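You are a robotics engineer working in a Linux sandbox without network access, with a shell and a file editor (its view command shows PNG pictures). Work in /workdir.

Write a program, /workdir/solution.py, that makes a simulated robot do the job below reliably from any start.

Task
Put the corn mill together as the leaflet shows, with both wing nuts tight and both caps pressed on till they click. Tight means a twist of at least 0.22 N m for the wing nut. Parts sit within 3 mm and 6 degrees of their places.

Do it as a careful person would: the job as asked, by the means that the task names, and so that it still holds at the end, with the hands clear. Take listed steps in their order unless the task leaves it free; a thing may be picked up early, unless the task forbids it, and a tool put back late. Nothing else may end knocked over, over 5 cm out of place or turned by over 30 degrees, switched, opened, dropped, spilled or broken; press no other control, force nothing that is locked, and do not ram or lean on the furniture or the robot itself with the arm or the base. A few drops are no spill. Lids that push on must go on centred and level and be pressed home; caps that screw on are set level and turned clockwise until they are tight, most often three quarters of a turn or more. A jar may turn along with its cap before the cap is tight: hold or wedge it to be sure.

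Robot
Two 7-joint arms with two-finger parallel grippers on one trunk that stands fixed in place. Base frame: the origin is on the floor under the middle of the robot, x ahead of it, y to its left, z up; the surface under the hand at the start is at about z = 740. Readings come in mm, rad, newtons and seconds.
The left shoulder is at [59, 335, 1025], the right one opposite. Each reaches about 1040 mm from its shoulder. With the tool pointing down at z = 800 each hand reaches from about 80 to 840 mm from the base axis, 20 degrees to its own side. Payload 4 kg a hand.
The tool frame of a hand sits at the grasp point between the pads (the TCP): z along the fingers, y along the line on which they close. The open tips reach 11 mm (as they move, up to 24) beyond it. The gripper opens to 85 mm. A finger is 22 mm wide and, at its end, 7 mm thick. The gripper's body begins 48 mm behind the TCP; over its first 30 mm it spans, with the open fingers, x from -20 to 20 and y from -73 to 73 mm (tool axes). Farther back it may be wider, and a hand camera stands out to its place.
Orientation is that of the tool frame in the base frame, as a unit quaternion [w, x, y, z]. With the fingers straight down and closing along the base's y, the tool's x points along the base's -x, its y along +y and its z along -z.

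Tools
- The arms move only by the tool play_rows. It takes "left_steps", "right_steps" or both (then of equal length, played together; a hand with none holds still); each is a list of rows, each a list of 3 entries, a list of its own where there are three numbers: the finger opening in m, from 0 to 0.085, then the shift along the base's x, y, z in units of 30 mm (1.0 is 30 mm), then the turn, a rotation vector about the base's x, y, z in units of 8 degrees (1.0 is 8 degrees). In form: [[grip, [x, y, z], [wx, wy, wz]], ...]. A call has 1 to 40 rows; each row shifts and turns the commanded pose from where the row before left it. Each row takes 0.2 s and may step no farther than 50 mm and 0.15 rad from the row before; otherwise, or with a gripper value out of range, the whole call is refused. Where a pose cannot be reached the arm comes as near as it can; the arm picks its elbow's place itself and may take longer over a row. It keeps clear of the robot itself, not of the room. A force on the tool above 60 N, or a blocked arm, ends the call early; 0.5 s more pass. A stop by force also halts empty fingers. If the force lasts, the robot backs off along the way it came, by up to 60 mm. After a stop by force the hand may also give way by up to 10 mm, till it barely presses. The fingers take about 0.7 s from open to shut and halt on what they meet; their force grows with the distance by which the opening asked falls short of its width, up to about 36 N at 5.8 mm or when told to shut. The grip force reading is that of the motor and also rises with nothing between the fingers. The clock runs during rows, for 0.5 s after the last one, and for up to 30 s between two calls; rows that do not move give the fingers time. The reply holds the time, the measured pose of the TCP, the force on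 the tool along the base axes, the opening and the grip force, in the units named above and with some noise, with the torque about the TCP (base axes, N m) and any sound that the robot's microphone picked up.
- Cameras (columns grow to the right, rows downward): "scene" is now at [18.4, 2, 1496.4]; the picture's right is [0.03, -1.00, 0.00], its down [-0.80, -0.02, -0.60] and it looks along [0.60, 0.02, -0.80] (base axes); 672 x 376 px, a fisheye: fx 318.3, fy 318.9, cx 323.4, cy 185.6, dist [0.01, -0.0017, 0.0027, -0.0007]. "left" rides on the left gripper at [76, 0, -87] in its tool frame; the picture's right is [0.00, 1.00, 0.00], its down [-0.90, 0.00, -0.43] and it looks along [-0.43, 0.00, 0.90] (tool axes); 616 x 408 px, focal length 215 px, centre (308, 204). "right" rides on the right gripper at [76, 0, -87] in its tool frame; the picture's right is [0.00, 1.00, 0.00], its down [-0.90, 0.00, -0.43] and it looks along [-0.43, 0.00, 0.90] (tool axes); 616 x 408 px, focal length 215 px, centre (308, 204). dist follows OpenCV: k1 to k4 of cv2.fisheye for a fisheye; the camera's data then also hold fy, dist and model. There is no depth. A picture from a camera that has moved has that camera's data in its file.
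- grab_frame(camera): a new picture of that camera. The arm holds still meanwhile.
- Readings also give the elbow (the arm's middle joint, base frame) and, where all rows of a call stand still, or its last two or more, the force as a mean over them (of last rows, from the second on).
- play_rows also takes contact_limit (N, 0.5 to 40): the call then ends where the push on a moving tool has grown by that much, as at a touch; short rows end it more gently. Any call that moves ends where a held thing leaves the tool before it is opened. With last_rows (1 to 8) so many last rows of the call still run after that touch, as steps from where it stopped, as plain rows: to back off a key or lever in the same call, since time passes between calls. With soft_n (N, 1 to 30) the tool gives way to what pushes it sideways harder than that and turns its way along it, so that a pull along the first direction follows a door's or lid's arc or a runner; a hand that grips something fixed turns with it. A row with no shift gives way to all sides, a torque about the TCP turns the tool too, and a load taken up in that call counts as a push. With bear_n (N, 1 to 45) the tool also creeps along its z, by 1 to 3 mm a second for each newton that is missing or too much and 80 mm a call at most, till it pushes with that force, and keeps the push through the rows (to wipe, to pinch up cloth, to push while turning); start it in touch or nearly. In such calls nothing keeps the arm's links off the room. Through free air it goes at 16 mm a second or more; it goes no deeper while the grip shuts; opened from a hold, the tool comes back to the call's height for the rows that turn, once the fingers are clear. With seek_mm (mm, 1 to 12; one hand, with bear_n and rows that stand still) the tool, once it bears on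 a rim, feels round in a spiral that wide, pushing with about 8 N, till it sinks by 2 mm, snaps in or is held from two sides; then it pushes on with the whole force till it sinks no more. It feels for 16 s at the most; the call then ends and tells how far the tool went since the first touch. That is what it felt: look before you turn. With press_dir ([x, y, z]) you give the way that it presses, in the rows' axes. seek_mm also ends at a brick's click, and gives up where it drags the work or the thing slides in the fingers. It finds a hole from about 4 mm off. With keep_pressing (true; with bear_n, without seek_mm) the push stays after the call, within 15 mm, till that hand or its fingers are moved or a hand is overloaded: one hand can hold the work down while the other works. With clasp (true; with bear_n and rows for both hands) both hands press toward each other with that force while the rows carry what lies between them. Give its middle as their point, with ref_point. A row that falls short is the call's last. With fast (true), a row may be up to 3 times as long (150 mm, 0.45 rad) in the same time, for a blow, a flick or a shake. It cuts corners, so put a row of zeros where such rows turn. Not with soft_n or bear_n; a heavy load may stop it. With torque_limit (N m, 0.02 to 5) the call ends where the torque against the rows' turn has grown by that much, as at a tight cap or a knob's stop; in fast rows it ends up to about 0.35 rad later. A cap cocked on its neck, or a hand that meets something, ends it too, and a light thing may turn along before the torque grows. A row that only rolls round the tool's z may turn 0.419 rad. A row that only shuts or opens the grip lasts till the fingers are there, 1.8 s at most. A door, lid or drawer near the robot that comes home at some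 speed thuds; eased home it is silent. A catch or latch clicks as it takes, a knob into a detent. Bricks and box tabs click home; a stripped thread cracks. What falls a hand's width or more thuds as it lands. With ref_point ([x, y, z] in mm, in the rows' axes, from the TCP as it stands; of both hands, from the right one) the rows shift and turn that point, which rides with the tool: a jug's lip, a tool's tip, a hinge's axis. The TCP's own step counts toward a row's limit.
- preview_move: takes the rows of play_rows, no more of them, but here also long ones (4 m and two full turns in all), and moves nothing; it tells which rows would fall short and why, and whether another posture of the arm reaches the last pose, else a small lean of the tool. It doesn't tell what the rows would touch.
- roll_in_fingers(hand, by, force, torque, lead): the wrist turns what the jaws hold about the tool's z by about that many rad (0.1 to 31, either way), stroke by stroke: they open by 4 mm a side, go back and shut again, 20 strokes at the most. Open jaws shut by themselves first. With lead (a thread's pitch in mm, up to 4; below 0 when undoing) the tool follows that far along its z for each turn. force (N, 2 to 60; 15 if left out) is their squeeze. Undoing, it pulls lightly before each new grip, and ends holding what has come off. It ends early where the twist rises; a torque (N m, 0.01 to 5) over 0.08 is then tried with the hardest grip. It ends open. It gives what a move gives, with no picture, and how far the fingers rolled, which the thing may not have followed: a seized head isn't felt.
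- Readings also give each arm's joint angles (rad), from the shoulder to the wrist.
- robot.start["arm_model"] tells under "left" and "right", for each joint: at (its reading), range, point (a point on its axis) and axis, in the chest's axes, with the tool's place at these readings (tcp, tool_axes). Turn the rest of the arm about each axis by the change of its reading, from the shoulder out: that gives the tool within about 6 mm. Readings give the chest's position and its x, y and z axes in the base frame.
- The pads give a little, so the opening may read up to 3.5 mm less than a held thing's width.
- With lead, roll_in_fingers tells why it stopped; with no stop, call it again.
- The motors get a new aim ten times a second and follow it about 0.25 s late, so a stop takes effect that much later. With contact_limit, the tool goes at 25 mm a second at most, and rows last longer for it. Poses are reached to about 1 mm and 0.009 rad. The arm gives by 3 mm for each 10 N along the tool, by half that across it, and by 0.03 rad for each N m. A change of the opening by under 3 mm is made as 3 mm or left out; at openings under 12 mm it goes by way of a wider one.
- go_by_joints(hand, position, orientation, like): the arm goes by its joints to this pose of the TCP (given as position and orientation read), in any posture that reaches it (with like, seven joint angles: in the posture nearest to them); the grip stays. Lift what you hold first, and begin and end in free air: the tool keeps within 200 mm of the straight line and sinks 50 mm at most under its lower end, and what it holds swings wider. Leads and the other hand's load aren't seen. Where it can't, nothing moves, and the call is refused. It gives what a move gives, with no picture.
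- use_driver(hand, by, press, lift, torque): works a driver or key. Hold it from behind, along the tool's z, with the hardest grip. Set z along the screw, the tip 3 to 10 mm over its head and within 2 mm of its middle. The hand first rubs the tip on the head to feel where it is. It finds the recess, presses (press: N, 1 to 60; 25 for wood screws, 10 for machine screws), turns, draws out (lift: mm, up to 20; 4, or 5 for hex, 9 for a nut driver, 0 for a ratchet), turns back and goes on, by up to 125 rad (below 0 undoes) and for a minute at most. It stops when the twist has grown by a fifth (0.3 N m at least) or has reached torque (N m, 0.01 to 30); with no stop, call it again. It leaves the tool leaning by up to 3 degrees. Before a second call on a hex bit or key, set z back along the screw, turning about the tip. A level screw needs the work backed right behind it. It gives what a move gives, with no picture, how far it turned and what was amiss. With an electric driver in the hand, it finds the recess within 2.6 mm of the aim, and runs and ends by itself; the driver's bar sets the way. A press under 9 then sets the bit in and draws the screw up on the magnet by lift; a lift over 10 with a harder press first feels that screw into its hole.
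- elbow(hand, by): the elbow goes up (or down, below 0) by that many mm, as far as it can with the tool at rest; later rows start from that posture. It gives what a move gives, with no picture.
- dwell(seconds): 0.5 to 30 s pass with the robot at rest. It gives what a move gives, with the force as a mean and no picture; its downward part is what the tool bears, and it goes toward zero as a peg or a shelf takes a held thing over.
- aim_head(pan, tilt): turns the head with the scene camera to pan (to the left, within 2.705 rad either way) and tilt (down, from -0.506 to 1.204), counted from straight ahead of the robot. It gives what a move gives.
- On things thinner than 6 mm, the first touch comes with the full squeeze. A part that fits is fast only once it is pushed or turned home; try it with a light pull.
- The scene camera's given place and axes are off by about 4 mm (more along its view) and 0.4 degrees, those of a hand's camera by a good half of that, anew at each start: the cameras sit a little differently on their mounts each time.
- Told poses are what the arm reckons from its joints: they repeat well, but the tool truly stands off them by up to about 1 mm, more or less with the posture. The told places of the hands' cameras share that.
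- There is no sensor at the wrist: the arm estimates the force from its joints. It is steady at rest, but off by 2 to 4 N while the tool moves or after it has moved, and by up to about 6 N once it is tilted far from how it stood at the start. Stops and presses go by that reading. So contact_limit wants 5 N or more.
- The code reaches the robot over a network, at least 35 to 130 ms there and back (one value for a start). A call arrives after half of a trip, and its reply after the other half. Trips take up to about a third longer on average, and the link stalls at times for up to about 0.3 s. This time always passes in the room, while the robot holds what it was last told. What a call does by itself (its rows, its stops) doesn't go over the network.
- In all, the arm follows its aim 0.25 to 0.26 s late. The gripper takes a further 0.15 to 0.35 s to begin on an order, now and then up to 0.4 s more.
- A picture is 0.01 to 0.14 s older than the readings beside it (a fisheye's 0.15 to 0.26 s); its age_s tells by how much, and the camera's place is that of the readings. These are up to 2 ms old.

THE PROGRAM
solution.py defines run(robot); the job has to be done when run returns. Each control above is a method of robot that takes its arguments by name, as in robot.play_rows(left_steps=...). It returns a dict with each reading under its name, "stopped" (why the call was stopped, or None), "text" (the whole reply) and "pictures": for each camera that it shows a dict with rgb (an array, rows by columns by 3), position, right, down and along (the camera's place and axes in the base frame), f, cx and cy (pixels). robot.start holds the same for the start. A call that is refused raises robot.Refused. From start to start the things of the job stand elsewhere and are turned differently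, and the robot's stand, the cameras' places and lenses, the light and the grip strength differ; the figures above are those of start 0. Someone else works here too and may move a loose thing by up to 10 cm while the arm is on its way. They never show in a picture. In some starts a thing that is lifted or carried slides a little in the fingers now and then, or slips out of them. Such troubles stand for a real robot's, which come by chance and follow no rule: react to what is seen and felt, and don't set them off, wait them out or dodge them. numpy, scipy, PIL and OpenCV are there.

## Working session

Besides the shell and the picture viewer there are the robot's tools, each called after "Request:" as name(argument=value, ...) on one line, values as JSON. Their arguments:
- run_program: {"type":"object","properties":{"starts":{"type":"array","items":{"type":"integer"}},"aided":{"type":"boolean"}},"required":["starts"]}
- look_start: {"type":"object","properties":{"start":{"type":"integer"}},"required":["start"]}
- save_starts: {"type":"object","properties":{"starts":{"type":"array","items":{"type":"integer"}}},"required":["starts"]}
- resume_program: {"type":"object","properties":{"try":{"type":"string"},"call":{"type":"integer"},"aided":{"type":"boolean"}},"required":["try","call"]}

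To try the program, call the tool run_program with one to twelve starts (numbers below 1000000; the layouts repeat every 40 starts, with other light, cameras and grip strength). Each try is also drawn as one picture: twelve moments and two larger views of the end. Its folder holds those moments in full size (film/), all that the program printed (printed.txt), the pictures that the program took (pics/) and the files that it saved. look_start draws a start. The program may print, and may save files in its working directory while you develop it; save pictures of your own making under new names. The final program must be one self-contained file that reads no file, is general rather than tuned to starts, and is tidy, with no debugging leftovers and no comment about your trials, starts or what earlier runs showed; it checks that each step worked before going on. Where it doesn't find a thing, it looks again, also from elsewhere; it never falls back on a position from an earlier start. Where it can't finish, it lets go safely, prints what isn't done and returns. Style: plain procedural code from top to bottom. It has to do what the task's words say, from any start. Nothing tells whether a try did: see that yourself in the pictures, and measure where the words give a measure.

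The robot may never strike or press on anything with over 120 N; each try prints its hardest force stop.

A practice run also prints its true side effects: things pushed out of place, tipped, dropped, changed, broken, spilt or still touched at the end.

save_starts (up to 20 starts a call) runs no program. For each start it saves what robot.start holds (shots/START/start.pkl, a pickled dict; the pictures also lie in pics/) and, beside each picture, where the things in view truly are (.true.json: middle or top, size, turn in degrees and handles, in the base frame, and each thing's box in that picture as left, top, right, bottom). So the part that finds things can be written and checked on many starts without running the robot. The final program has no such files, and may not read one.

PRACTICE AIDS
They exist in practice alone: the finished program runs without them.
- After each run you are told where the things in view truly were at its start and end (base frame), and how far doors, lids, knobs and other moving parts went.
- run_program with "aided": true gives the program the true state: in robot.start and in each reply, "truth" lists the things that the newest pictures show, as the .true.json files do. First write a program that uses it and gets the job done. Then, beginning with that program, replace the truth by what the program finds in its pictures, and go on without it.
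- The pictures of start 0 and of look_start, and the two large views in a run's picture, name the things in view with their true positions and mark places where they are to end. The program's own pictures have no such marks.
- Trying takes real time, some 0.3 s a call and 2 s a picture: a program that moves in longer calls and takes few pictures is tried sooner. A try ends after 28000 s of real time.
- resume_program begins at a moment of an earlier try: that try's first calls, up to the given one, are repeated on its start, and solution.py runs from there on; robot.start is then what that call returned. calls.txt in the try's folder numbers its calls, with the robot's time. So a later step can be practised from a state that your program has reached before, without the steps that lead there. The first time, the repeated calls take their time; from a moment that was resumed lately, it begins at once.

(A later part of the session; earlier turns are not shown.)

```bash
cd /workdir/dev; ls; wc -l src/*; cat src/10_parts.py src/20_fit.py
```

```text
ba.py
build.py
core.py
dbg.py
dims.py
ed.py
kin.py
lg
lib0.py
meas.py
mont.py
src
st
t1.py
t2.py
t3.py
t4.py
t5.py
t_main.py
t_small.py
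t_survey.py
t_x.py
things1.pkl
tune.py
vw.py
zc.py
  245 src/10_parts.py
  226 src/20_fit.py
  215 src/30_find.py
  245 src/40_arm.py
  100 src/50_survey.py
  221 src/60_pick.py
  211 src/70_fit_on.py
  134 src/80_fasten.py
   57 src/90_job.py
 1654 total
"""Puts the corn mill together in the leaflet's order.

Every part has a small solid model. The models' edges are fitted to the pictures
of the hand cameras to find a part, to see how it sits in the fingers and to see
that it is home. Lengths are mm, angles degrees, poses 4 x 4 matrices.
"""
import collections
import itertools
import pickle  # DBG
import re

import cv2
import numpy as np
from scipy.spatial.transform import Rotation

cv2.setNumThreads(1)

TABLE, MAT = 740.0, 750.0
UP = np.array([0.0, 0.0, 1.0])


# ---------------------------------------------------------------- poses

def pose(x=0.0, y=0.0, z=0.0, yaw=0.0, pitch=0.0):
    c, s = np.cos(np.radians(yaw)), np.sin(np.radians(yaw))
    cp, sp = np.cos(np.radians(pitch)), np.sin(np.radians(pitch))
    return np.array([[c * cp, -s, c * sp, x], [s * cp, c, s * sp, y],
                     [-sp, 0, cp, z], [0, 0, 0, 1.0]])


def inverse(frame):
    return np.linalg.inv(frame)


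def apply(frame, points):
    return np.asarray(points) @ frame[:3, :3].T + frame[:3, 3]


def shifted(frame, by):
    return pose(*by) @ frame


def turned(frame, rotation_vector, about):
    turn = np.eye(4)
    turn[:3, :3] = cv2.Rodrigues(np.radians(rotation_vector).astype(float))[0]
    turn[:3, 3] = about - turn[:3, :3] @ about
    return turn @ frame


def turn_between(a, b):
    return Rotation.from_matrix(b[:3, :3] @ a[:3, :3].T).as_rotvec(degrees=True)


def yaw_of(frame):
    return np.degrees(np.arctan2(-frame[0, 1], frame[1, 1]))


def tilt_of(frame):
    return np.degrees(np.arccos(np.clip(frame[2, 2], -1, 1)))


def wrap(angle, period=360.0):
    return (angle + period / 2) % period - period / 2


def length(vectors):
    return np.sqrt(np.einsum('...i,...i', vectors, vectors))


def unit(vectors):
    return vectors / (length(vectors)[..., None] + 1e-9)


# ---------------------------------------------------------------- solid models

def rod(radius, z0, z1, x=0.0, top=None):
    return {'x': x, 'r': (radius, top or radius), 'z': (z0, z1)}


def slab(corners, z0, z1, slant=0.0):
    corners = np.array(corners, float)
    normals = unit(np.roll(corners, -1, 0) - corners) @ [[0, -1], [1, 0]]
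    return {'corners': corners, 'normals': normals, 'slant': np.array([slant, 0]),
            'offsets': (normals * corners).sum(1), 'z': (z0, z1)}


def block(long, wide, z0, z1, x=0.0, slant=0.0):
    a, b = long / 2, wide / 2
    return slab([(x + a, -b), (x + a, b), (x - a, b), (x - a, -b)], z0, z1, slant)


def hole(shape):
    return dict(shape, hole=True)


POST_X, PIN_X = 98.0, 90.0
OCTAGON = [(115.5, -30), (115.5, 30), (60, 61.5), (-60, 61.5),
           (-115.5, 30), (-115.5, -30), (-60, -61.5), (60, -61.5)]

# Each part from the middle of its foot; a hole cuts the shapes that come before it.
SHAPES = {
    'base': [slab(OCTAGON, 0, 15.4), rod(23, 15.4, 22), block(19.7, 19.7, 22, 31),
             rod(3.9, 15.4, 164.5, POST_X), rod(3.9, 15.4, 164.5, -POST_X)],
    'pan': [rod(76, 0, 36), hole(rod(73, 3, 37)), hole(rod(24.6, -1, 3.01))],
    'bed stone': [rod(49.8, 0, 23.5), rod(12.8, 23.5, 38), hole(rod(7.3, 10, 39))],
    'bush': [rod(11, 12, 20), rod(6.7, 0, 12), hole(rod(5.2, -1, 21))],
    'spindle': [rod(4.9, 0, 110), block(12, 12, 20, 37.5), block(7, 7, 110, 132.5),
                rod(2.8, 132.5, 143.5)],
    'runner stone': [rod(49.9, 0, 23.5), rod(27.3, 23.5, 38), hole(rod(21.2, -1, 39)),
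                     rod(13.2, 24, 38), block(44, 8, 24, 38), hole(block(12.8, 12.8, -1, 39))],
    'worm': [rod(11, 2, 26), rod(9.3, 0, 30), hole(rod(5.3, -1, 31))],
    'hopper': [rod(52, 44, 60), rod(32, 14, 44, top=51.5), rod(32, 0, 14), hole(rod(49, 44, 61)),
               hole(rod(29, 14, 44.01, top=49)), hole(rod(29, -1, 14.01))],
    'tube': [rod(8.9, 0, 122), hole(rod(4.9, -1, 123))],
    'bridge': [block(228, 32, 0, 10), hole(rod(7.3, -1, 11)),
               hole(rod(4.6, -1, 11, POST_X)), hole(rod(4.6, -1, 11, -POST_X))],
    'washer': [rod(8, 0, 1.6), hole(rod(4.3, -1, 3))],
    'wing nut': [block(7.6, 3.6, 6.6, 19.4, 10.2, 0.3), block(7.6, 3.6, 6.6, 19.4, -10.2, -0.3),
                 rod(8.4, 0, 10.6), hole(rod(4.5, -1, 11))],
    'crank': [block(148, 13.8, 15.2, 22, 26), rod(15.6, 14.5, 33.8, -48), rod(11, 0, 22),
              rod(3.9, 22, 66.5, PIN_X), rod(2.3, 66.5, 75, PIN_X), hole(block(7.4, 7.4, -1, 23))],
    'black cap': [rod(10.1, 0, 15)],
    'grip': [rod(11.9, 5, 43.8), rod(8, 0, 5), hole(rod(4.2, -1, 45))],
    'blue cap': [rod(7.1, 0, 12.6)],
    'post': [rod(3.9, 110, 164.5)],
}
SOLIDS = {kind: [shape for shape in SHAPES[kind] if 'hole' not in shape] for kind in SHAPES}


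def shape_distance(shape, points):
    z0, z1 = shape['z']
    z = points[..., 2]
    if 'r' in shape:
        flat = np.sqrt((points[..., 0] - shape['x']) ** 2 + points[..., 1] ** 2)
        flat = flat - np.interp(z, shape['z'], shape['r'])
    else:
        flat = points[..., :2] - (z[..., None] - z0) * shape['slant']
        flat = np.max([flat[..., 0] * a + flat[..., 1] * b - offset
                       for (a, b), offset in zip(shape['normals'], shape['offsets'])], 0)
    return np.maximum(flat, np.maximum(z0 - z, z - z1))


def part_distance(kind, points):
    """About how far points of the part's frame are from it; below 0 inside."""
    distance = np.inf
    for shape in SHAPES[kind]:
        if 'hole' in shape:
            distance = np.maximum(distance, -shape_distance(shape, points))
        else:
            distance = np.minimum(distance, shape_distance(shape, points))
    return distance


def contour(shape, z, spacing, most=36):
    """Points round a shape at the height z, with their outward normals."""
    if 'r' in shape:
        radius = np.interp(z, shape['z'], shape['r'])
        count = int(np.clip(2 * np.pi * radius / spacing, 12, 2 * most))
        angles = np.arange(count) * 2 * np.pi / count
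        normals = np.c_[np.cos(angles), np.sin(angles)]
        points = normals * radius + [shape['x'], 0]
    else:
        points, normals = [], []
        corners = shape['corners'] + (z - shape['z'][0]) * shape['slant']
        for a, b, normal in zip(corners, np.roll(corners, -1, 0), shape['normals']):
            count = int(np.clip(length(b - a) / spacing, 4, most))
            points += [a + (b - a) * (i + 1) / (count + 1) for i in range(count)]
            normals += [normal] * count
    return np.c_[points, np.full(len(points), z)], np.c_[normals, np.zeros(len(points))]


def level_edges(kind):
    """Points and directions of the edges that are level when the part stands."""
    heights = sorted({round(z, 1) for shape in SHAPES[kind] for z in shape['z']})
    found = []
    for shape, z in itertools.product(SHAPES[kind], heights):
        if shape['z'][0] <= z <= shape['z'][1]:
            points, normals = contour(shape, z, 1.8)
            inside = sum(part_distance(kind, points + a * normals + b * UP) < 0
                         for a in (-0.4, 0.4) for b in (-0.15, 0.15))
            found.append(np.c_[points, np.cross(UP, normals)][inside % 2 == 1])
    return np.unique(np.vstack(found).round(3), axis=0)


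def upright_edges(kind, eye):
    """Corners and flanks of the part's solids, as seen from eye in its frame."""
    found = [np.zeros((0, 6))]
    for solid in SOLIDS[kind]:
        z0, z1 = solid['z']
        if z1 - z0 < 5:
            continue
        if 'r' in solid:
            middle = np.array([solid['x'], 0])
            toward = eye[:2] - middle
            spread = np.arccos(min(1.0, max(solid['r']) / (length(toward) + 1e-9)))
            angles = np.arctan2(toward[1], toward[0]) + np.array([-spread, spread])
            sides = np.c_[np.cos(angles), np.sin(angles)] if spread > 0.3 else []
            lines = [[middle + side * r for r in solid['r']] for side in sides]
        else:
            lines = [[corner, corner + (z1 - z0) * solid['slant']] for corner in solid['corners']]
        count = int(min((z1 - z0) / 2.5, 30))
        for low, high in lines:
            a, b = np.r_[low, z0], np.r_[high, z1]
            points = np.linspace(a, b, count + 2)[1:-1]
            if abs(unit(eye - a) @ unit(b - a)) < 0.985:
                found.append(np.c_[points, np.tile(unit(b - a), (count, 1))])
    return np.vstack(found)


def hull_points(kind):
    """Points all over the part's outside, to keep the hand clear of it."""
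    found = []
    for solid in SOLIDS[kind]:
        z0, z1 = solid['z']
        found += [contour(solid, z, 6)[0] for z in np.linspace(z0, z1, int((z1 - z0) / 12) + 2)]
    return np.vstack(found)


EDGES = {kind: level_edges(kind) for kind in SHAPES}
HULLS = {kind: hull_points(kind) for kind in SHAPES}
HEIGHTS = {kind: HULLS[kind][:, 2].max() for kind in SHAPES}
RADII = {kind: length(HULLS[kind][:, :2]).max() for kind in SHAPES}


def tip_reach(gap):
    """How far the finger tips reach beyond the TCP; they swing on 57 mm links."""
    return 24 - 57 + np.sqrt(57 ** 2 - (gap / 2 - 6) ** 2)


def hand_distance(points, gap):
    """About how far points of the tool frame are from the hand and its camera."""
    tip, inner = tip_reach(gap), gap / 2
    boxes = np.array([
        (-11, inner, tip - 38, 11, inner + 7, tip),
        (-11, inner, tip - 45, 11, inner + 15, tip - 16),
        (-19, inner, -48, 19, inner + 32, tip - 38),
        (-19, min(inner, inner / 2 + 4), -48, 19, min(inner + 48, 73), tip - 50),
        (-20, -73, -78, 20, 73, -48),
        (-38, -73, -105, 38, 73, -78),
        (-46, -46, -350, 46, 46, -105),
        (61, -15, -118, 99, 15, -82),
        (0, -48, -185, 75, 48, -140)])
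    folded = np.array([points[..., 0].ravel(), abs(points[..., 1]).ravel(), points[..., 2].ravel()])
    distances = [np.maximum(box[:3] - folded, folded - box[3:]).max(0) for box in boxes[..., None]]
    return np.min(distances, 0).reshape(points.shape[:-1])


# ---------------------------------------------------------------- fitting models to pictures

def packed(image):
    """An image of values under 8 in 16 bits, as sample takes it."""
    return np.int16(image * 4096)


def make_view(picture, tool=None, gap=85.0, mount=np.eye(4)):
    """A picture with its camera's pose; mount corrects the pose that is told."""
    camera = pose(*picture['position'])
    axes = np.c_[picture['right'], picture['down'], picture['along']]
    camera[:3, :3] = Rotation.from_matrix(axes).as_matrix()
    rgb = packed(cv2.GaussianBlur(np.float32(picture['rgb']) / 255, (0, 0), 0.7))
    return {'rgb': rgb, 'camera': camera @ mount, 'tool': tool, 'gap': gap, 'fields': {},
            'focal': np.array([picture['f'], picture.get('fy', picture['f'])]),
            'centre': np.array([picture['cx'], picture['cy']]) - 0.5,
            'fisheye': picture['dist'] if picture.get('model') == 'fisheye' else None}


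def project(view, points):
    axes, eye = view['camera'][:3, :3].T, view['camera'][:3, 3:]
    x, y, z = axes @ points.reshape(-1, 3).T - axes @ eye
    if view['fisheye'] is None:
        scale = 1 / np.maximum(z, 1.0)
    else:
        radius = np.hypot(x, y) + 1e-9
        angle = np.arctan2(radius, z)
        scale = angle * np.polyval([*view['fisheye'][::-1], 1], angle ** 2) / radius
    pixels = [centre + focal * side * scale for centre, focal, side in zip(view['centre'], view['focal'], (x, y))]
    return np.stack(pixels, -1).reshape(points.shape[:-1] + (2,))


def in_frame(view, pixels):
    high, wide, _ = view['rgb'].shape
    return (abs(pixels[..., 0] - wide / 2) < wide / 2 - 6) & (abs(pixels[..., 1] - high / 2) < high / 2 - 6)


def sample(image, pixels):
    flat = np.float32(pixels).reshape(-1, 2)
    padded = np.resize(flat, (len(flat) // 1024 + 1, 1024, 2))
    values = cv2.remap(image, padded, None, cv2.INTER_LINEAR, borderMode=cv2.BORDER_REPLICATE)
    values = np.float32(values.reshape(-1, *image.shape[2:])[:len(flat)]) / 4096
    return values.reshape(pixels.shape[:-1] + image.shape[2:])


def in_sight(view, points, things):
    """Which points are in the picture and hidden neither by the hand nor by things."""
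    seen = in_frame(view, project(view, points))
    to_eye = view['camera'][:3, 3] - points
    steps = np.r_[0.8, 1.6, np.arange(2.5, 60, 2.5), np.arange(60, 220, 5)]
    steps = np.minimum(steps, length(to_eye)[:, None] - 10)
    rays = points[:, None] + unit(to_eye)[:, None] * steps[..., None]
    for kind, frame in things:
        into = inverse(frame)
        ends, ways = apply(into, points)[:, :2], unit((to_eye @ into[:3, :3].T)[:, :2])
        nearest = ends + ways * np.maximum(-(ends * ways).sum(1), 0)[:, None]
        near = seen & (length(nearest) < RADII[kind] + 1)
        if near.any():
            seen[near] = (part_distance(kind, apply(into, rays[near])) > -0.08).all(1)
    if view['tool'] is not None:
        steps = np.minimum(np.arange(30, 150, 3), length(to_eye)[:, None] - 1)
        rays = view['camera'][:3, 3] - unit(to_eye)[:, None] * steps[..., None]
        local = apply(inverse(view['tool']), rays[seen])
        seen[seen] = (hand_distance(local, view['gap']) > 0.9).all(1)
    return seen


def visible_edges(view, kind, frame, others=()):
    """Points and directions, in the part's frame, of the edges that the view shows."""
    eye = apply(inverse(frame), view['camera'][:3, 3])
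    edges = np.vstack([EDGES[kind], upright_edges(kind, eye)])
    return edges[in_sight(view, apply(frame, edges[:, :3]), [(kind, frame), *others])]


def edge_pixels(view, edges, frame):
    """Where edges fall in the picture, and the directions across them."""
    pixels = project(view, apply(frame, edges[:, :3]))
    along = project(view, apply(frame, edges[:, :3] + 0.2 * edges[:, 3:])) - pixels
    return pixels, unit(along) @ [[0, -1], [1, 0]]


def contrast_image(rgb):
    """Brightness and two colour differences, on a scale that shade changes little."""
    mix = np.float32([[0.33, 0.34, 0.33], [0.8, -0.8, 0], [0.3, 0.3, -0.6]])
    return cv2.transform(cv2.log(rgb + np.float32(0.1)), mix)


def edge_directions(image):
    """For each pixel, how clearly an edge runs there and its doubled angle."""
    gx = cv2.Scharr(image, -1, 1, 0, scale=1 / 32)
    gy = cv2.Scharr(image, -1, 0, 1, scale=1 / 32)
    xx, yy, xy = (np.einsum('ijc,ijc->ij', a, b) for a, b in ((gx, gx), (gy, gy), (gx, gy)))
    return np.dstack([xx - yy, 2 * xy]) / (xx + yy + 0.04 ** 2)[..., None]


def edge_field(view, blur):
    if blur not in view['fields']:
        field = edge_directions(contrast_image(np.float32(view['rgb']) / 4096))
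        view['fields'][blur] = packed(cv2.GaussianBlur(field, (0, 0), blur))
    return view['fields'][blur]


def edge_scores(view, edges, frame, shifts, blur):
    """For each shift of the part, the summed agreement of its edges with the picture."""
    across = edge_pixels(view, edges, frame)[1]
    doubled = np.c_[across[:, 0] ** 2 - across[:, 1] ** 2, 2 * across[:, 0] * across[:, 1]]
    pixels = project(view, apply(frame, edges[:, :3]) + shifts[:, None])
    return np.einsum('spc,pc->s', sample(edge_field(view, blur), pixels), doubled)


def match(views, kind, frame, others=()):
    """From 0 to 1: how well the pictures show the part at this pose."""
    total, count = 0.0, 0
    for view in views:
        edges = visible_edges(view, kind, frame, others)
        total += edge_scores(view, edges, frame, np.zeros((1, 3)), 0.5)[0]
        count += len(edges)
    return total / max(count, 12)


def edge_offsets(view, pixels, across, reach):
    """How many pixels off the picture's edge lies at each point, and its weight."""
    steps = np.arange(-reach - 1, reach + 1.01, 0.25)
    lines = pixels[:, None] + steps[:, None] * across[:, None]
    along = across[:, None] @ [[0, -1], [1, 0]]
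    colours = sum(sample(view['rgb'], lines + k * along) for k in (-1, 0, 1)) / 3
    change = (colours[:, 4:] - colours[:, :-4]) / (colours.mean((1, 2))[:, None, None] + 0.1)
    slope = length(change + 1.5 * (change - change.mean(2, keepdims=True))) / 1.7
    steps, middle = steps[3:-3], slope[:, 1:-1]
    peaks = (middle >= slope[:, :-2]) & (middle > slope[:, 2:])
    best = (peaks * np.sqrt(middle) * np.exp(-(steps / reach) ** 2)).argmax(1)
    rows = np.arange(len(pixels))
    strength = middle[rows, best] * peaks[rows, best]
    crest = np.maximum(middle - 0.75 * strength[:, None], 0) * (abs(steps - steps[best, None]) < 1.1)
    offsets = (crest * steps).sum(1) / (crest.sum(1) + 1e-9)
    return offsets, strength ** 2 / (strength ** 2 + 0.08 ** 2)


def edge_equations(view, edges, frame, pivot, reach):
    """Weighted linear equations for the shift and the turn about pivot that fit a view."""
    pixels, across = edge_pixels(view, edges, frame)
    offsets, weights = edge_offsets(view, pixels, across, reach)
    points = apply(frame, edges[:, :3])
    by_shift = np.stack([((project(view, points + 0.1 * axis) - pixels) * across).sum(1) / 0.1
                         for axis in np.eye(3)], 1)
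    by_turn = np.radians(np.cross(points - pivot, by_shift))
    weights = np.sqrt(weights / (1 + (offsets / (0.3 * reach)) ** 2))
    return np.c_[by_shift, by_turn] * weights[:, None], offsets * weights


def group_edges(view, group, frame, others):
    """Like visible_edges, for parts (kind, pose in frame) that move as one."""
    placed = [(kind, frame @ local) for kind, local in group]
    found = []
    for i, (_, local) in enumerate(group):
        edges = visible_edges(view, *placed[i], [*others, *placed[:i], *placed[i + 1:]])
        found.append(np.c_[apply(local, edges[:, :3]), edges[:, 3:] @ local[:3, :3].T])
    return np.vstack(found)


def refine(views, kind, frame, slack, others=(), axes=None, reaches=(4, 3, 2, 2, 1.5, 1.5), riders=()):
    """Fits the pose; slack tells how freely it shifts along and turns about the axes."""
    axes = pose(*frame[:3, 3]) if axes is None else axes
    basis = np.kron(np.eye(2), axes[:3, :3]) * slack
    group = [(name, inverse(frame) @ place) for name, place in [(kind, frame), *riders]]
    moved = np.zeros(6)
    for step, reach in enumerate(reaches):
        if step % 3 == 0:
            edges = [group_edges(view, group, frame, others) for view in views]
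        equations = [edge_equations(view, shown, frame, axes[:3, 3], reach)
                     for view, shown in zip(views, edges)]
        a = np.vstack([rows for rows, _ in equations]) @ basis
        b = np.concatenate([values for _, values in equations])
        change = np.linalg.solve(a.T @ a + np.eye(6), a.T @ b - moved)
        moved += change
        change = basis @ change
        frame = shifted(turned(frame, change[3:], axes[:3, 3]), change[:3])
    return frame


def search(views, kind, frame, span, step, turns=(0,), others=()):
    """The best pose on a level grid of shifts and turns round frame."""
    line = np.arange(-span, span + 0.01, step)
    shifts = np.array([(x, y, 0) for x in line for y in line])
    best = (-np.inf, frame)
    for turn in turns:
        trial = frame @ pose(yaw=turn)
        edges = [visible_edges(view, kind, trial, others) for view in views]
        edges = [shown[::len(shown) // 150 + 1] for shown in edges]
        scores = sum(edge_scores(view, shown, trial, shifts, 1.2) for view, shown in zip(views, edges))
        scores = scores / max(sum(map(len, edges)), 12)
        if scores.max() > best[0]:
            best = (scores.max(), shifted(trial, shifts[scores.argmax()]))
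    return best[1]


def fit_mount(views, things):
    """The correction of a camera's told pose that makes its views of standing things agree."""
    views = [dict(view) for view in views]
    kinds, frames = [kind for kind, _ in things], [frame for _, frame in things]
    edges = [[visible_edges(view, *thing, things[:i] + things[i + 1:])
              for i, thing in enumerate(things)] for view in views]
    size = 6 + 3 * len(things)
    stiffness = np.diag(1 / np.r_[[2.0] * 3, [0.2] * 3, [20.0] * (size - 6)] ** 2)
    mount, moved = np.eye(4), np.zeros(size)
    for reach in (7, 6, 5, 4, 3, 3, 2, 2, 1.5, 1.5):
        normal, right = stiffness.copy(), -stiffness @ moved
        for (view, shown), i in itertools.product(zip(views, edges), range(len(things))):
            rows, values = edge_equations(view, shown[i], frames[i], frames[i][:3, 3], reach)
            camera = view['camera']
            about_eye = rows[:, 3:] + np.radians(np.cross(frames[i][:3, 3] - camera[:3, 3], rows[:, :3]))
            a = np.zeros((len(rows), size))
            a[:, :6] = -np.c_[rows[:, :3] @ camera[:3, :3], about_eye @ camera[:3, :3]]
            a[:, 6 + 3 * i:9 + 3 * i] = rows[:, [0, 1, 5]]
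            normal, right = normal + a.T @ a, right + a.T @ values
        change = np.linalg.solve(normal, right)
        moved += change
        nudge = shifted(turned(np.eye(4), change[3:6], np.zeros(3)), change[:3])
        mount = mount @ nudge
        for view in views:
            view['camera'] = view['camera'] @ nudge
        frames = [shifted(frame, (x, y, 0)) @ pose(yaw=turn)
                  for frame, (x, y, turn) in zip(frames, change[6:].reshape(-1, 3))]
    return mount, frames
```

```bash
cd /workdir/dev; cat src/30_find.py src/40_arm.py
```

```text
# ---------------------------------------------------------------- finding the parts

# raised: height of its foot over the mat; period: the turn after which it looks the same
# (0 if round); usual: the match of a true fit; circles: telling ones, as (radius, height).
Look = collections.namedtuple('Look', 'count colour raised period usual circles')
LOOKS = {
    'base': Look(1, 'red', 0, 180, 0.65, [(23, 22), (40, 15)]),
    'bridge': Look(1, 'red', 7, 180, 0.75, [(7.3, 10), (16, 10)]),
    'crank': Look(1, 'red', 0, 360, 0.65, [(11, 22)]),
    'pan': Look(1, None, 0, 0, 0.65, [(75, 36), (24.6, 2)]),
    'hopper': Look(1, None, 0, 0, 0.65, [(51, 60), (29, 5)]),
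    'runner stone': Look(1, None, 0, 180, 0.65, [(50, 23.5), (21.2, 38)]),
    'bed stone': Look(1, None, 0, 0, 0.7, [(50, 23.5), (7.3, 38)]),
    'tube': Look(2, 'black', 0, 0, 0.7, [(9, 122), (9, 60)]),
    'worm': Look(1, 'green', 0, 0, 0.7, [(10, 28)]),
    'blue cap': Look(1, 'blue', 0, 0, 0.73, [(7.1, 8)]),
    'black cap': Look(1, 'black', 0, 0, 0.78, [(10, 8)]),
    'grip': Look(1, 'brown', 0, 0, 0.72, [(12, 44)]),
    'bush': Look(2, 'brown', 0, 0, 0.66, [(11, 20)]),
    'wing nut': Look(2, 'brown', 0, 180, 0.42, [(8.4, 10)]),
    'spindle': Look(1, None, 0, 90, 0.4, []),
    'washer': Look(2, None, 7, 0, 0.58, [(8, 1.6), (4.3, 1.6)]),
}

# The mat's own shape, and the rails, pegs and socket on it: the first places to look at.
MAT_SHAPE = slab([(434, -217), (434, 98), (-434, 98), (-434, -217)], TABLE - MAT, 0)
HOLDERS = {'bridge': [(20, -170)], 'washer': [(200, -170), (250, -170)],
           'tube': [(230, 50), (285, 50)], 'spindle': [(170, 50)],
           'bush': [(-85, -110), (-35, -110)], 'worm': [(20, -110)], 'grip': [(335, 50)]}
CELL = 2.0
FAIR, SURE = 0.55, 0.85
METALS = ('bush', 'wing nut')


def colour_map(view, colour):
    """From 0 to 1, how much each pixel has the colour; the bright pixels count as white."""
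    if colour not in view['fields']:
        rgb = np.float32(view['rgb']) / 16
        pixels = rgb[::4, ::4].reshape(-1, 3)
        pixels = pixels[pixels.max(1) < 250]
        white = np.median(pixels[pixels.sum(1) >= np.percentile(pixels.sum(1), 75)], 0)
        r, g, b = cv2.split(np.log((rgb + 8) / (white + 8)))
        margin = {'red': lambda: np.minimum(r - 2 * g + b, r - g) - 0.2,
                  'brown': lambda: np.minimum(np.minimum(g - b - 0.2, r - g + 0.05), 2 * g - b - r + 0.25),
                  'green': lambda: np.minimum(g - r - 0.15, g - b),
                  'blue': lambda: np.minimum(b - g - 0.22, g - r),
                  'black': lambda: (cv2.morphologyEx(r, cv2.MORPH_BLACKHAT, np.ones((71, 71))) - 0.6) / 3
                  }[colour]()
        view['fields'][colour] = packed(np.clip(margin / 0.15, 0, 1))
    return view['fields'][colour]


def colour_share(view, kind, frame, others=()):
    """How much of the part's place in the picture has its colour."""
    points = apply(frame, HULLS[kind][::len(HULLS[kind]) // 60 + 1] * 0.8)
    points = points[in_sight(view, points, others)]
    return sample(colour_map(view, LOOKS[kind].colour), project(view, points)).sum() / max(len(points), 5)


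def likeness(views, kind, frame, others=()):
    """About 1 where the pictures show the part at this pose; glare may hide a metal's colour."""
    score = match(views, kind, frame, others) / LOOKS[kind].usual
    if LOOKS[kind].colour:
        least = 0.7 if kind in METALS else 0.2
        score *= min(1.0, least + 2 * max(colour_share(view, kind, frame, others) for view in views))
    return score


def outlook(view, points):
    """How well a view is placed to show points: near, from above and past the hand."""
    pixels, to_eye = project(view, points), view['camera'][:3, 3] - points
    free = in_frame(view, pixels) & ((pixels[..., 1] < 245) | (view['tool'] is None))
    return free * (view['focal'][0] * to_eye[..., 2] / length(to_eye) ** 2) ** 2


def best_views(views, kind, place):
    ends = np.array([place, place + HEIGHTS[kind] * UP])
    return sorted(views, key=lambda view: -outlook(view, ends).min())[:3 if LOOKS[kind].circles else 5]


def slender_places(views, kind, region):
    """The places in region (x0, y0, x1, y1), best first, with a thin part's flanks."""
    fits = []
    for x, y in itertools.product(*(np.arange(region[i] + 25, region[i + 2], 60) for i in (0, 1))):
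        near = best_views(views, kind, np.array([x, y, MAT]))
        frame = search(near, kind, pose(x, y, MAT), 30, 2)
        fits.append((match(near, kind, frame), frame[:3, 3]))
    return [place for _, place in sorted(fits, key=lambda fit: -fit[0])]


def circle_score(view, kind, radius, plane):
    """For a grid of middles, how well a view shows a level circle with the part's colour."""
    pixels = project(view, plane)
    reach = int(radius / CELL) + 3
    v, u = np.mgrid[-reach:reach + 1, -reach:reach + 1]
    ring = np.exp(-(np.hypot(u, v) - radius / CELL) ** 2 / 1.2)
    kernel = ring / ring.sum() * np.exp(2j * np.arctan2(v, u))
    field = edge_directions(contrast_image(sample(view['rgb'], pixels)))
    score = cv2.filter2D(field[..., 0], -1, kernel.real) + cv2.filter2D(field[..., 1], -1, kernel.imag)
    if not LOOKS[kind].colour:
        return score
    side = round(0.85 * radius / CELL) * 2 + 1
    share = cv2.blur(sample(colour_map(view, LOOKS[kind].colour), pixels), (side, side))
    return (score + 0.3) * (share + (0.4 if kind in METALS else 0.1))


def circle_scores(views, kind, feet):
    """For a grid of places, how well the pictures show the part's circles and colour there."""
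    total, weights = np.zeros(feet.shape[:2]), np.full(feet.shape[:2], 0.03)
    for view, (radius, height) in itertools.product(views, LOOKS[kind].circles):
        eye = view['camera'][:3, 3]
        near = abs(feet[0, :, 1] - eye[1]) < eye[2] - MAT
        if near.any():
            plane = feet[:, near] + height * UP
            weight = outlook(view, plane)
            total[:, near] += weight * circle_score(view, kind, radius, plane)
            weights[:, near] += weight
    return total / weights


def round_places(views, kind, region):
    """The places in region (x0, y0, x1, y1), best first, with the part's circles and colour."""
    x, y = np.mgrid[region[0]:region[2]:CELL, region[1]:region[3]:CELL]
    feet = np.dstack([x, y, np.full_like(x, MAT + LOOKS[kind].raised)])
    score = np.maximum(circle_scores(views, kind, feet), circle_scores(views, kind, feet + (TABLE - MAT) * UP))
    peaks = (score == cv2.dilate(score, np.ones((11, 11)))) & (score > 0.04)
    return feet[peaks][np.argsort(-score[peaks])]


def is_taken(place, known):
    footprints = (cv2.convexHull(np.float32(apply(frame, HULLS[kind])[:, :2])) for kind, frame in known)
    return any(cv2.pointPolygonTest(footprint, place[:2], True) > -4 for footprint in footprints)


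def standing_slack(kind, height=0.0):
    return [5, 5, height, 0, 0, 10 if LOOKS[kind].period else 0]


def colour_search(views, kind, place, span):
    """The pose near place at which a long part covers most of its colour."""
    line = np.arange(-span, span + 0.01, 4)
    shifts = place + np.array([(x, y, 0) for x in line for y in line])
    hull = HULLS[kind][HULLS[kind][:, 2] < 35][::3] * [0.94, 0.8, 1]
    best = (-1.0, None)
    for yaw in range(0, LOOKS[kind].period, 4):
        points = apply(pose(yaw=yaw), hull) + shifts[:, None]
        shares = sum(sample(colour_map(view, LOOKS[kind].colour), project(view, points)).mean(1) for view in views)
        if shares.max() > best[0]:
            best = (shares.max(), pose(*shifts[shares.argmax()], yaw))
    return best[1]


def fit_near(views, kind, frame, turns, known):
    """The likeness and pose of a part that stands within a few mm of frame."""
    frame = search(views, kind, frame, 8, 2, turns, known)
    frame = refine(views, kind, frame, standing_slack(kind), known, reaches=(3, 2, 1.5))
    return likeness(views, kind, frame, known), frame


def best_fit(fits):
    return max(fits, key=lambda fit: fit[0])


def fit_standing(views, kind, place, known):
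    """Like fit_near, for a part turned any way, on the mat or beside it."""
    fits = []
    for level in (MAT,) if kind == 'base' else (MAT, TABLE):
        frame = pose(*place[:2], level + LOOKS[kind].raised)
        turns = np.arange(0, LOOKS[kind].period or 1, 15)
        if RADII[kind] > 90:
            frame, turns = colour_search(views[:2], kind, frame[:3, 3], 52), (-4, -2, 0, 2, 4)
            frame = search(views, kind, frame, 30, 3, turns, known)
        fits.append(fit_near(views, kind, frame, turns, known))
    return best_fit(fits)


def identify(views, kind, place, known):
    """Like fit_standing, with a likeness of 0 where another kind of part fits better."""
    score, frame = fit_standing(views, kind, place, known)
    rivals = [other for other in LOOKS if other != kind and LOOKS[other].colour == LOOKS[kind].colour == 'brown']
    if score > FAIR and any(fit_standing(views, other, place, known)[0] > score for other in rivals):
        return 0.0, frame
    return score, frame


def likely_places(views, kind, region, mat):
    """Places in region (x0, y0, x1, y1) to try, best first, each with a credit for being a holder."""
    if mat is not None:
        for holder in HOLDERS.get(kind, []):
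            x, y, z = apply(mat, [*holder, 0])
            if region[0] < x < region[2] and region[1] < y < region[3]:
                yield np.array([x, y, z]), 0.2
    for place in (round_places if LOOKS[kind].circles else slender_places)(views, kind, region):
        if mat is None or apply(inverse(mat), place)[1] > MAT_SHAPE['corners'][0, 1] - 40:
            yield place, 0.0


def find_parts(views, kind, count, region, known, mat=None):
    """The poses of up to count standing parts of a kind, apart from the known things."""
    places = (likely for likely in likely_places(views, kind, region, mat) if not is_taken(likely[0], known))
    fits, found = [], []
    for place, credit in itertools.islice(places, count + 7):
        score, frame = identify(best_views(views, kind, place), kind, place, known)
        note('   try', kind, place[:2], round(score, 2), frame[:3, 3])  # DBG
        if score > FAIR and not is_taken(frame[:3, 3], known):
            fits.append((score + credit, frame))
        found = []
        for score, frame in sorted(fits, key=lambda fit: -fit[0]):
            if len(found) < count and not is_taken(frame[:3, 3], [(kind, other) for other in found]):
                found.append(frame)
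                if len(found) == count and score > SURE:
                    return found
    return found


# ---------------------------------------------------------------- moving the arms

class Trouble(Exception):
    """A step did not work."""


SIDES = {'left': 1, 'right': -1}
FINGERS_DOWN = np.diag([-1.0, 1.0, -1.0, 1.0])
CAMERA_AT = np.array([76.0, 0.0, -87.0])
CAMERA_LEAN = 25.5


def tool_pose(point, yaw, lean=0.0):
    """Fingers down, closing on a level line; a lean above 0 lowers the camera's side."""
    return pose(*point, yaw, -lean) @ FINGERS_DOWN


def lean_of(tool):
    return np.degrees(np.arctan2(-tool[2, 0], -tool[2, 2]))


def tool_now(job, hand):
    tool = pose(*job['reply'][hand + '_position'])
    tool[:3, :3] = Rotation.from_quat(np.roll(job['reply'][hand + '_orientation'], -1)).as_matrix()
    return tool


def gap_now(job, hand):
    return job['reply'][hand + '_finger_gap']


def read_arm(start, hand):
    model = start['arm_model'][hand]
    points = np.array(model['point'])
    return {'shoulder': points[1] @ np.array(start['chest axes']) + start['chest position'],
            'upper': length(points[3] - points[1]), 'fore': length(points[5] - points[3]),
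            'hand': length(model['tcp'] - points[5]), 'side': SIDES[hand],
            'roll sign': -np.sign(np.array(model['tool_axes'])[2] @ model['axis'][6])}


def to_wrist(arm, tool):
    return tool[:3, 3] - arm['hand'] * tool[:3, 2] - arm['shoulder']


def posture(arm, tool):
    """The arm's spare reach, and its wrist's twist, bend and roll with the elbow up."""
    wrist = to_wrist(arm, tool)
    spare = arm['upper'] + arm['fore'] - length(wrist)
    along = (arm['upper'] ** 2 - arm['fore'] ** 2 + wrist @ wrist) / (2 * length(wrist))
    left = unit(np.array([-wrist[1], wrist[0], 0]))
    outward = unit(np.cross(unit(wrist), left) + 0.25 * arm['side'] * left)
    elbow = along * unit(wrist) + np.sqrt(max(arm['upper'] ** 2 - along ** 2, 0)) * outward
    forearm = unit(wrist - elbow)
    hinge = unit(np.cross(forearm, tool[:3, 2]))
    twist = np.arccos(np.clip(hinge @ np.cross(outward, unit(wrist)), -1, 1))
    bend = np.arccos(forearm @ tool[:3, 2])
    roll = np.arctan2(-hinge @ tool[:3, 0], hinge @ tool[:3, 1])
    return spare, np.degrees(twist), np.degrees(bend), wrap(np.degrees(roll) - 180)


def strain(arm, tool):
    """0 for an easy pose, more toward the arm's limits, inf beyond them."""
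    if not 270 < length(to_wrist(arm, tool)) < arm['upper'] + arm['fore'] - 10:
        return np.inf
    spare, twist, bend, roll = posture(arm, tool)
    if twist > 85 or not 22 < bend < 112 or abs(roll) > 168:
        return np.inf
    nearness = [(50 - spare) / 25, (spare - 420) / 40, (40 - bend) / 15, (abs(roll) - 150) / 20]
    return float((np.maximum(nearness, 0) ** 2).sum())


def within_reach(arm, tool):
    """The pose, drawn level toward the shoulder if the arm is too short for it."""
    wrist = to_wrist(arm, tool)
    limit = np.sqrt(max((arm['upper'] + arm['fore'] - 8) ** 2 - wrist[2] ** 2, 1))
    return shifted(tool, -unit(wrist * [1, 1, 0]) * max(0, length(wrist[:2]) - limit))


def obstacles(job, *but):
    clouds = [apply(thing['pose'], HULLS[thing['kind']]) for thing in job['things']
              if thing['pose'] is not None and not any(thing is other for other in but)]
    return np.vstack([np.zeros((0, 3)), *clouds])


def clearance(cloud, tool, gap, load=None):
    """The room between the hand, with the part that it holds, and a cloud of points."""
    local = apply(inverse(tool), cloud)
    near = (abs(local[:, 0] - 25) < 110) & (abs(local[:, 1]) < 110) & (local[:, 2] < 60)
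    room = hand_distance(local[near], gap).min(initial=35)
    if load:
        local = apply(inverse(load['held']), local)
        local = local[(length(local[:, :2]) < RADII[load['kind']] + 35) & (local[:, 2] > -35)]
        for solid in SOLIDS[load['kind']]:
            room = shape_distance(solid, local).min(initial=room)
    return room


def rows_along(path, gap):
    """Rows that take the tool through the poses of path."""
    rows = []
    for a, b in zip(path, path[1:]):
        shift, turn = b[:3, 3] - a[:3, 3], turn_between(a, b)
        count = int(max(length(shift) / 48, length(turn) / 8.4)) + 1
        rows += [[gap / 1000, (shift / count / 30).tolist(), (turn / count / 8).tolist()]] * count
    return rows


def still_rows(gap, count):
    return [[gap / 1000, [0, 0, 0], [0, 0, 0]]] * count


def between(a, b, share):
    return shifted(turned(a, turn_between(a, b) * share, a[:3, 3]), (b - a)[:3, 3] * share)


def play(job, hand, rows, **options):
    """Plays rows of any number; tells why they stopped, or None.

    The arm comes to rest a little off its aim, differently each time, so moves
    begin from the aim, which the readings correct only in part.
    """
    for first in range(0, len(rows), 40):
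        job['reply'] = job['robot'].play_rows(**{hand + '_steps': rows[first:first + 40]}, **options)
        job['sounds'] += re.findall(r'\w+', ' '.join(re.findall('heard: (.*)', job['reply']['text'])))
        trace(job, hand, options)  # DBG
        if job['reply']['stopped']:
            break
    aim, tool = job['aims'][hand], tool_now(job, hand)
    for _, shift, turn in rows:
        aim = shifted(turned(aim, 8 * np.array(turn), aim[:3, 3]), 30 * np.array(shift))
    off = length((tool - aim)[:3, 3]) > 2.5 or length(turn_between(aim, tool)) > 1
    job['aims'][hand] = between(aim, tool, 1 if off or 'bear_n' in options or job['reply']['stopped'] else 0.3)
    job['grip'][hand] = rows[-1][0] * 1000
    load = job['loads'][hand]
    if load:
        load['pose'] = tool @ load['held']
        if 'left the tool' in str(job['reply']['stopped']):
            job['loads'][hand] = None
            raise Trouble(f"the {load['kind']} slipped out of the fingers")
    return job['reply']['stopped']


def move(job, hand, goal, pace=20.0, **options):
    """A straight move of pace mm a row."""
    start = job['aims'][hand]
    shares = np.linspace(0, 1, int(length((goal - start)[:3, 3]) / pace) + 2)
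    path = [between(start, goal, share) for share in shares]
    return play(job, hand, rows_along(path, job['grip'][hand]), **options)


def rise(job, hand, by, pace=12.0):
    move(job, hand, within_reach(job['arms'][hand], shifted(job['aims'][hand], by * UP)), pace)


def set_grip(job, hand, gap):
    play(job, hand, still_rows(gap, 1))


def bear(job, hand, force, rows=None, **options):
    """Presses straight down with that force."""
    rows = rows or still_rows(job['grip'][hand], 3)
    return play(job, hand, rows, bear_n=force, press_dir=[0, 0, -1], **options)


def arch(arm, start, goal, turn, height):
    """Poses that lead up from start, over at the height, turning, and down to goal."""
    a, b = start[:3, 3], goal[:3, 3]
    corners = np.array([[*a, 0], [*a[:2], height, 0], [*b[:2], height, 1], [*b, 1]])
    lean = lean_of(goal) - lean_of(start)
    path = [start]
    for first, last in zip(corners, corners[1:]):
        angle = np.hypot(turn, lean) * (last[3] - first[3])
        count = int(np.ceil(max(length(last[:3] - first[:3]) / 34, angle / 6.3) - 0.02))
        for share in np.linspace(0, 1, count + 1)[1:]:
            *point, done = first + (last - first) * (share - 0.05 * np.sin(2 * np.pi * share))
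            tool = tool_pose(point, yaw_of(start) + turn * done, lean_of(start) + lean * done)
            path.append(within_reach(arm, tool))
    return path + [goal]


def travel(job, hand, goal, gap=None):
    """Takes the hand to goal over everything that is in the way; tells if it arrived."""
    arm, load = job['arms'][hand], job['loads'][hand]
    gap = job['grip'][hand] if gap is None else gap
    cloud = obstacles(job, load)
    for _ in range(2):
        start = job['aims'][hand]
        roll = arm['roll sign'] * np.degrees(job['reply'][hand + '_joint angles'][6])
        bearings = [np.degrees(np.arctan2(*to_wrist(arm, tool)[1::-1])) for tool in (start, goal)]
        rough = posture(arm, goal)[3] - roll + bearings[1] - bearings[0]
        turn = rough + wrap(yaw_of(goal) - yaw_of(start) - rough)
        wanted = min(22, *(clearance(cloud, tool, gap, load) - 1 for tool in (start, goal)))
        for extra in range(0, 330, 15):
            path = arch(arm, start, goal, turn, max(start[2, 3], goal[2, 3]) + extra)
            tools = path + [shifted(a, (b - a)[:3, 3] / 2) for a, b in zip(path, path[1:])]
            if all(clearance(cloud, tool, gap, load) >= wanted for tool in tools):
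                break
        stopped = play(job, hand, rows_along(path, gap))
        tool = tool_now(job, hand)
        if length((tool - goal)[:3, 3]) < 4 and length(turn_between(tool, goal)) < 2:
            return True
        note('   travel short', hand, (tool - goal)[:3, 3].round(1), turn_between(tool, goal).round(1), job['reply'][hand + '_joint angles'], np.round(posture(arm, goal)))  # DBG
        if stopped:
            break
    return False


def park(job, hand):
    """Takes a hand high up over its end of the mat."""
    shoulder, side = job['arms'][hand]['shoulder'], SIDES[hand]
    y = job['base']['pose'][1, 3] + 430 * side
    x = shoulder[0] + np.sqrt(max(400 ** 2 - (y - shoulder[1]) ** 2, 200 ** 2))
    travel(job, hand, tool_pose((x, y, 1100), 130 * side))


def use_hand(job, hand):
    if job['at work'] != hand:
        park(job, 'left' if hand == 'right' else 'right')
    job['at work'] = hand


def photograph(job, hand):
    picture = job['robot'].grab_frame(camera=hand)['pictures'][hand]
    view = make_view(picture, tool_now(job, hand), gap_now(job, hand), job['mounts'][hand])
    keep(job, hand, picture, view)  # DBG
    return view


def eye_pose(target, distance, yaw, lean, slant):
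    """The tool's pose that sets its camera at a distance from target, slant off the vertical."""
    tool = tool_pose((0, 0, 0), yaw, lean)
    eye = target + distance * pose(yaw=yaw, pitch=-slant)[:3, 2]
    return shifted(tool, eye - apply(tool, CAMERA_AT))


def new_job(robot):
    job = {'robot': robot, 'reply': robot.start, 'things': [], 'base': None, 'mat': None,
           'at work': None, 'sounds': [],
           'arms': {hand: read_arm(robot.start, hand) for hand in SIDES},
           'grip': dict.fromkeys(SIDES, 85.0), 'loads': dict.fromkeys(SIDES),
           'mounts': {hand: np.eye(4) for hand in SIDES}}
    job['aims'] = {hand: tool_now(job, hand) for hand in SIDES}
    return job
```

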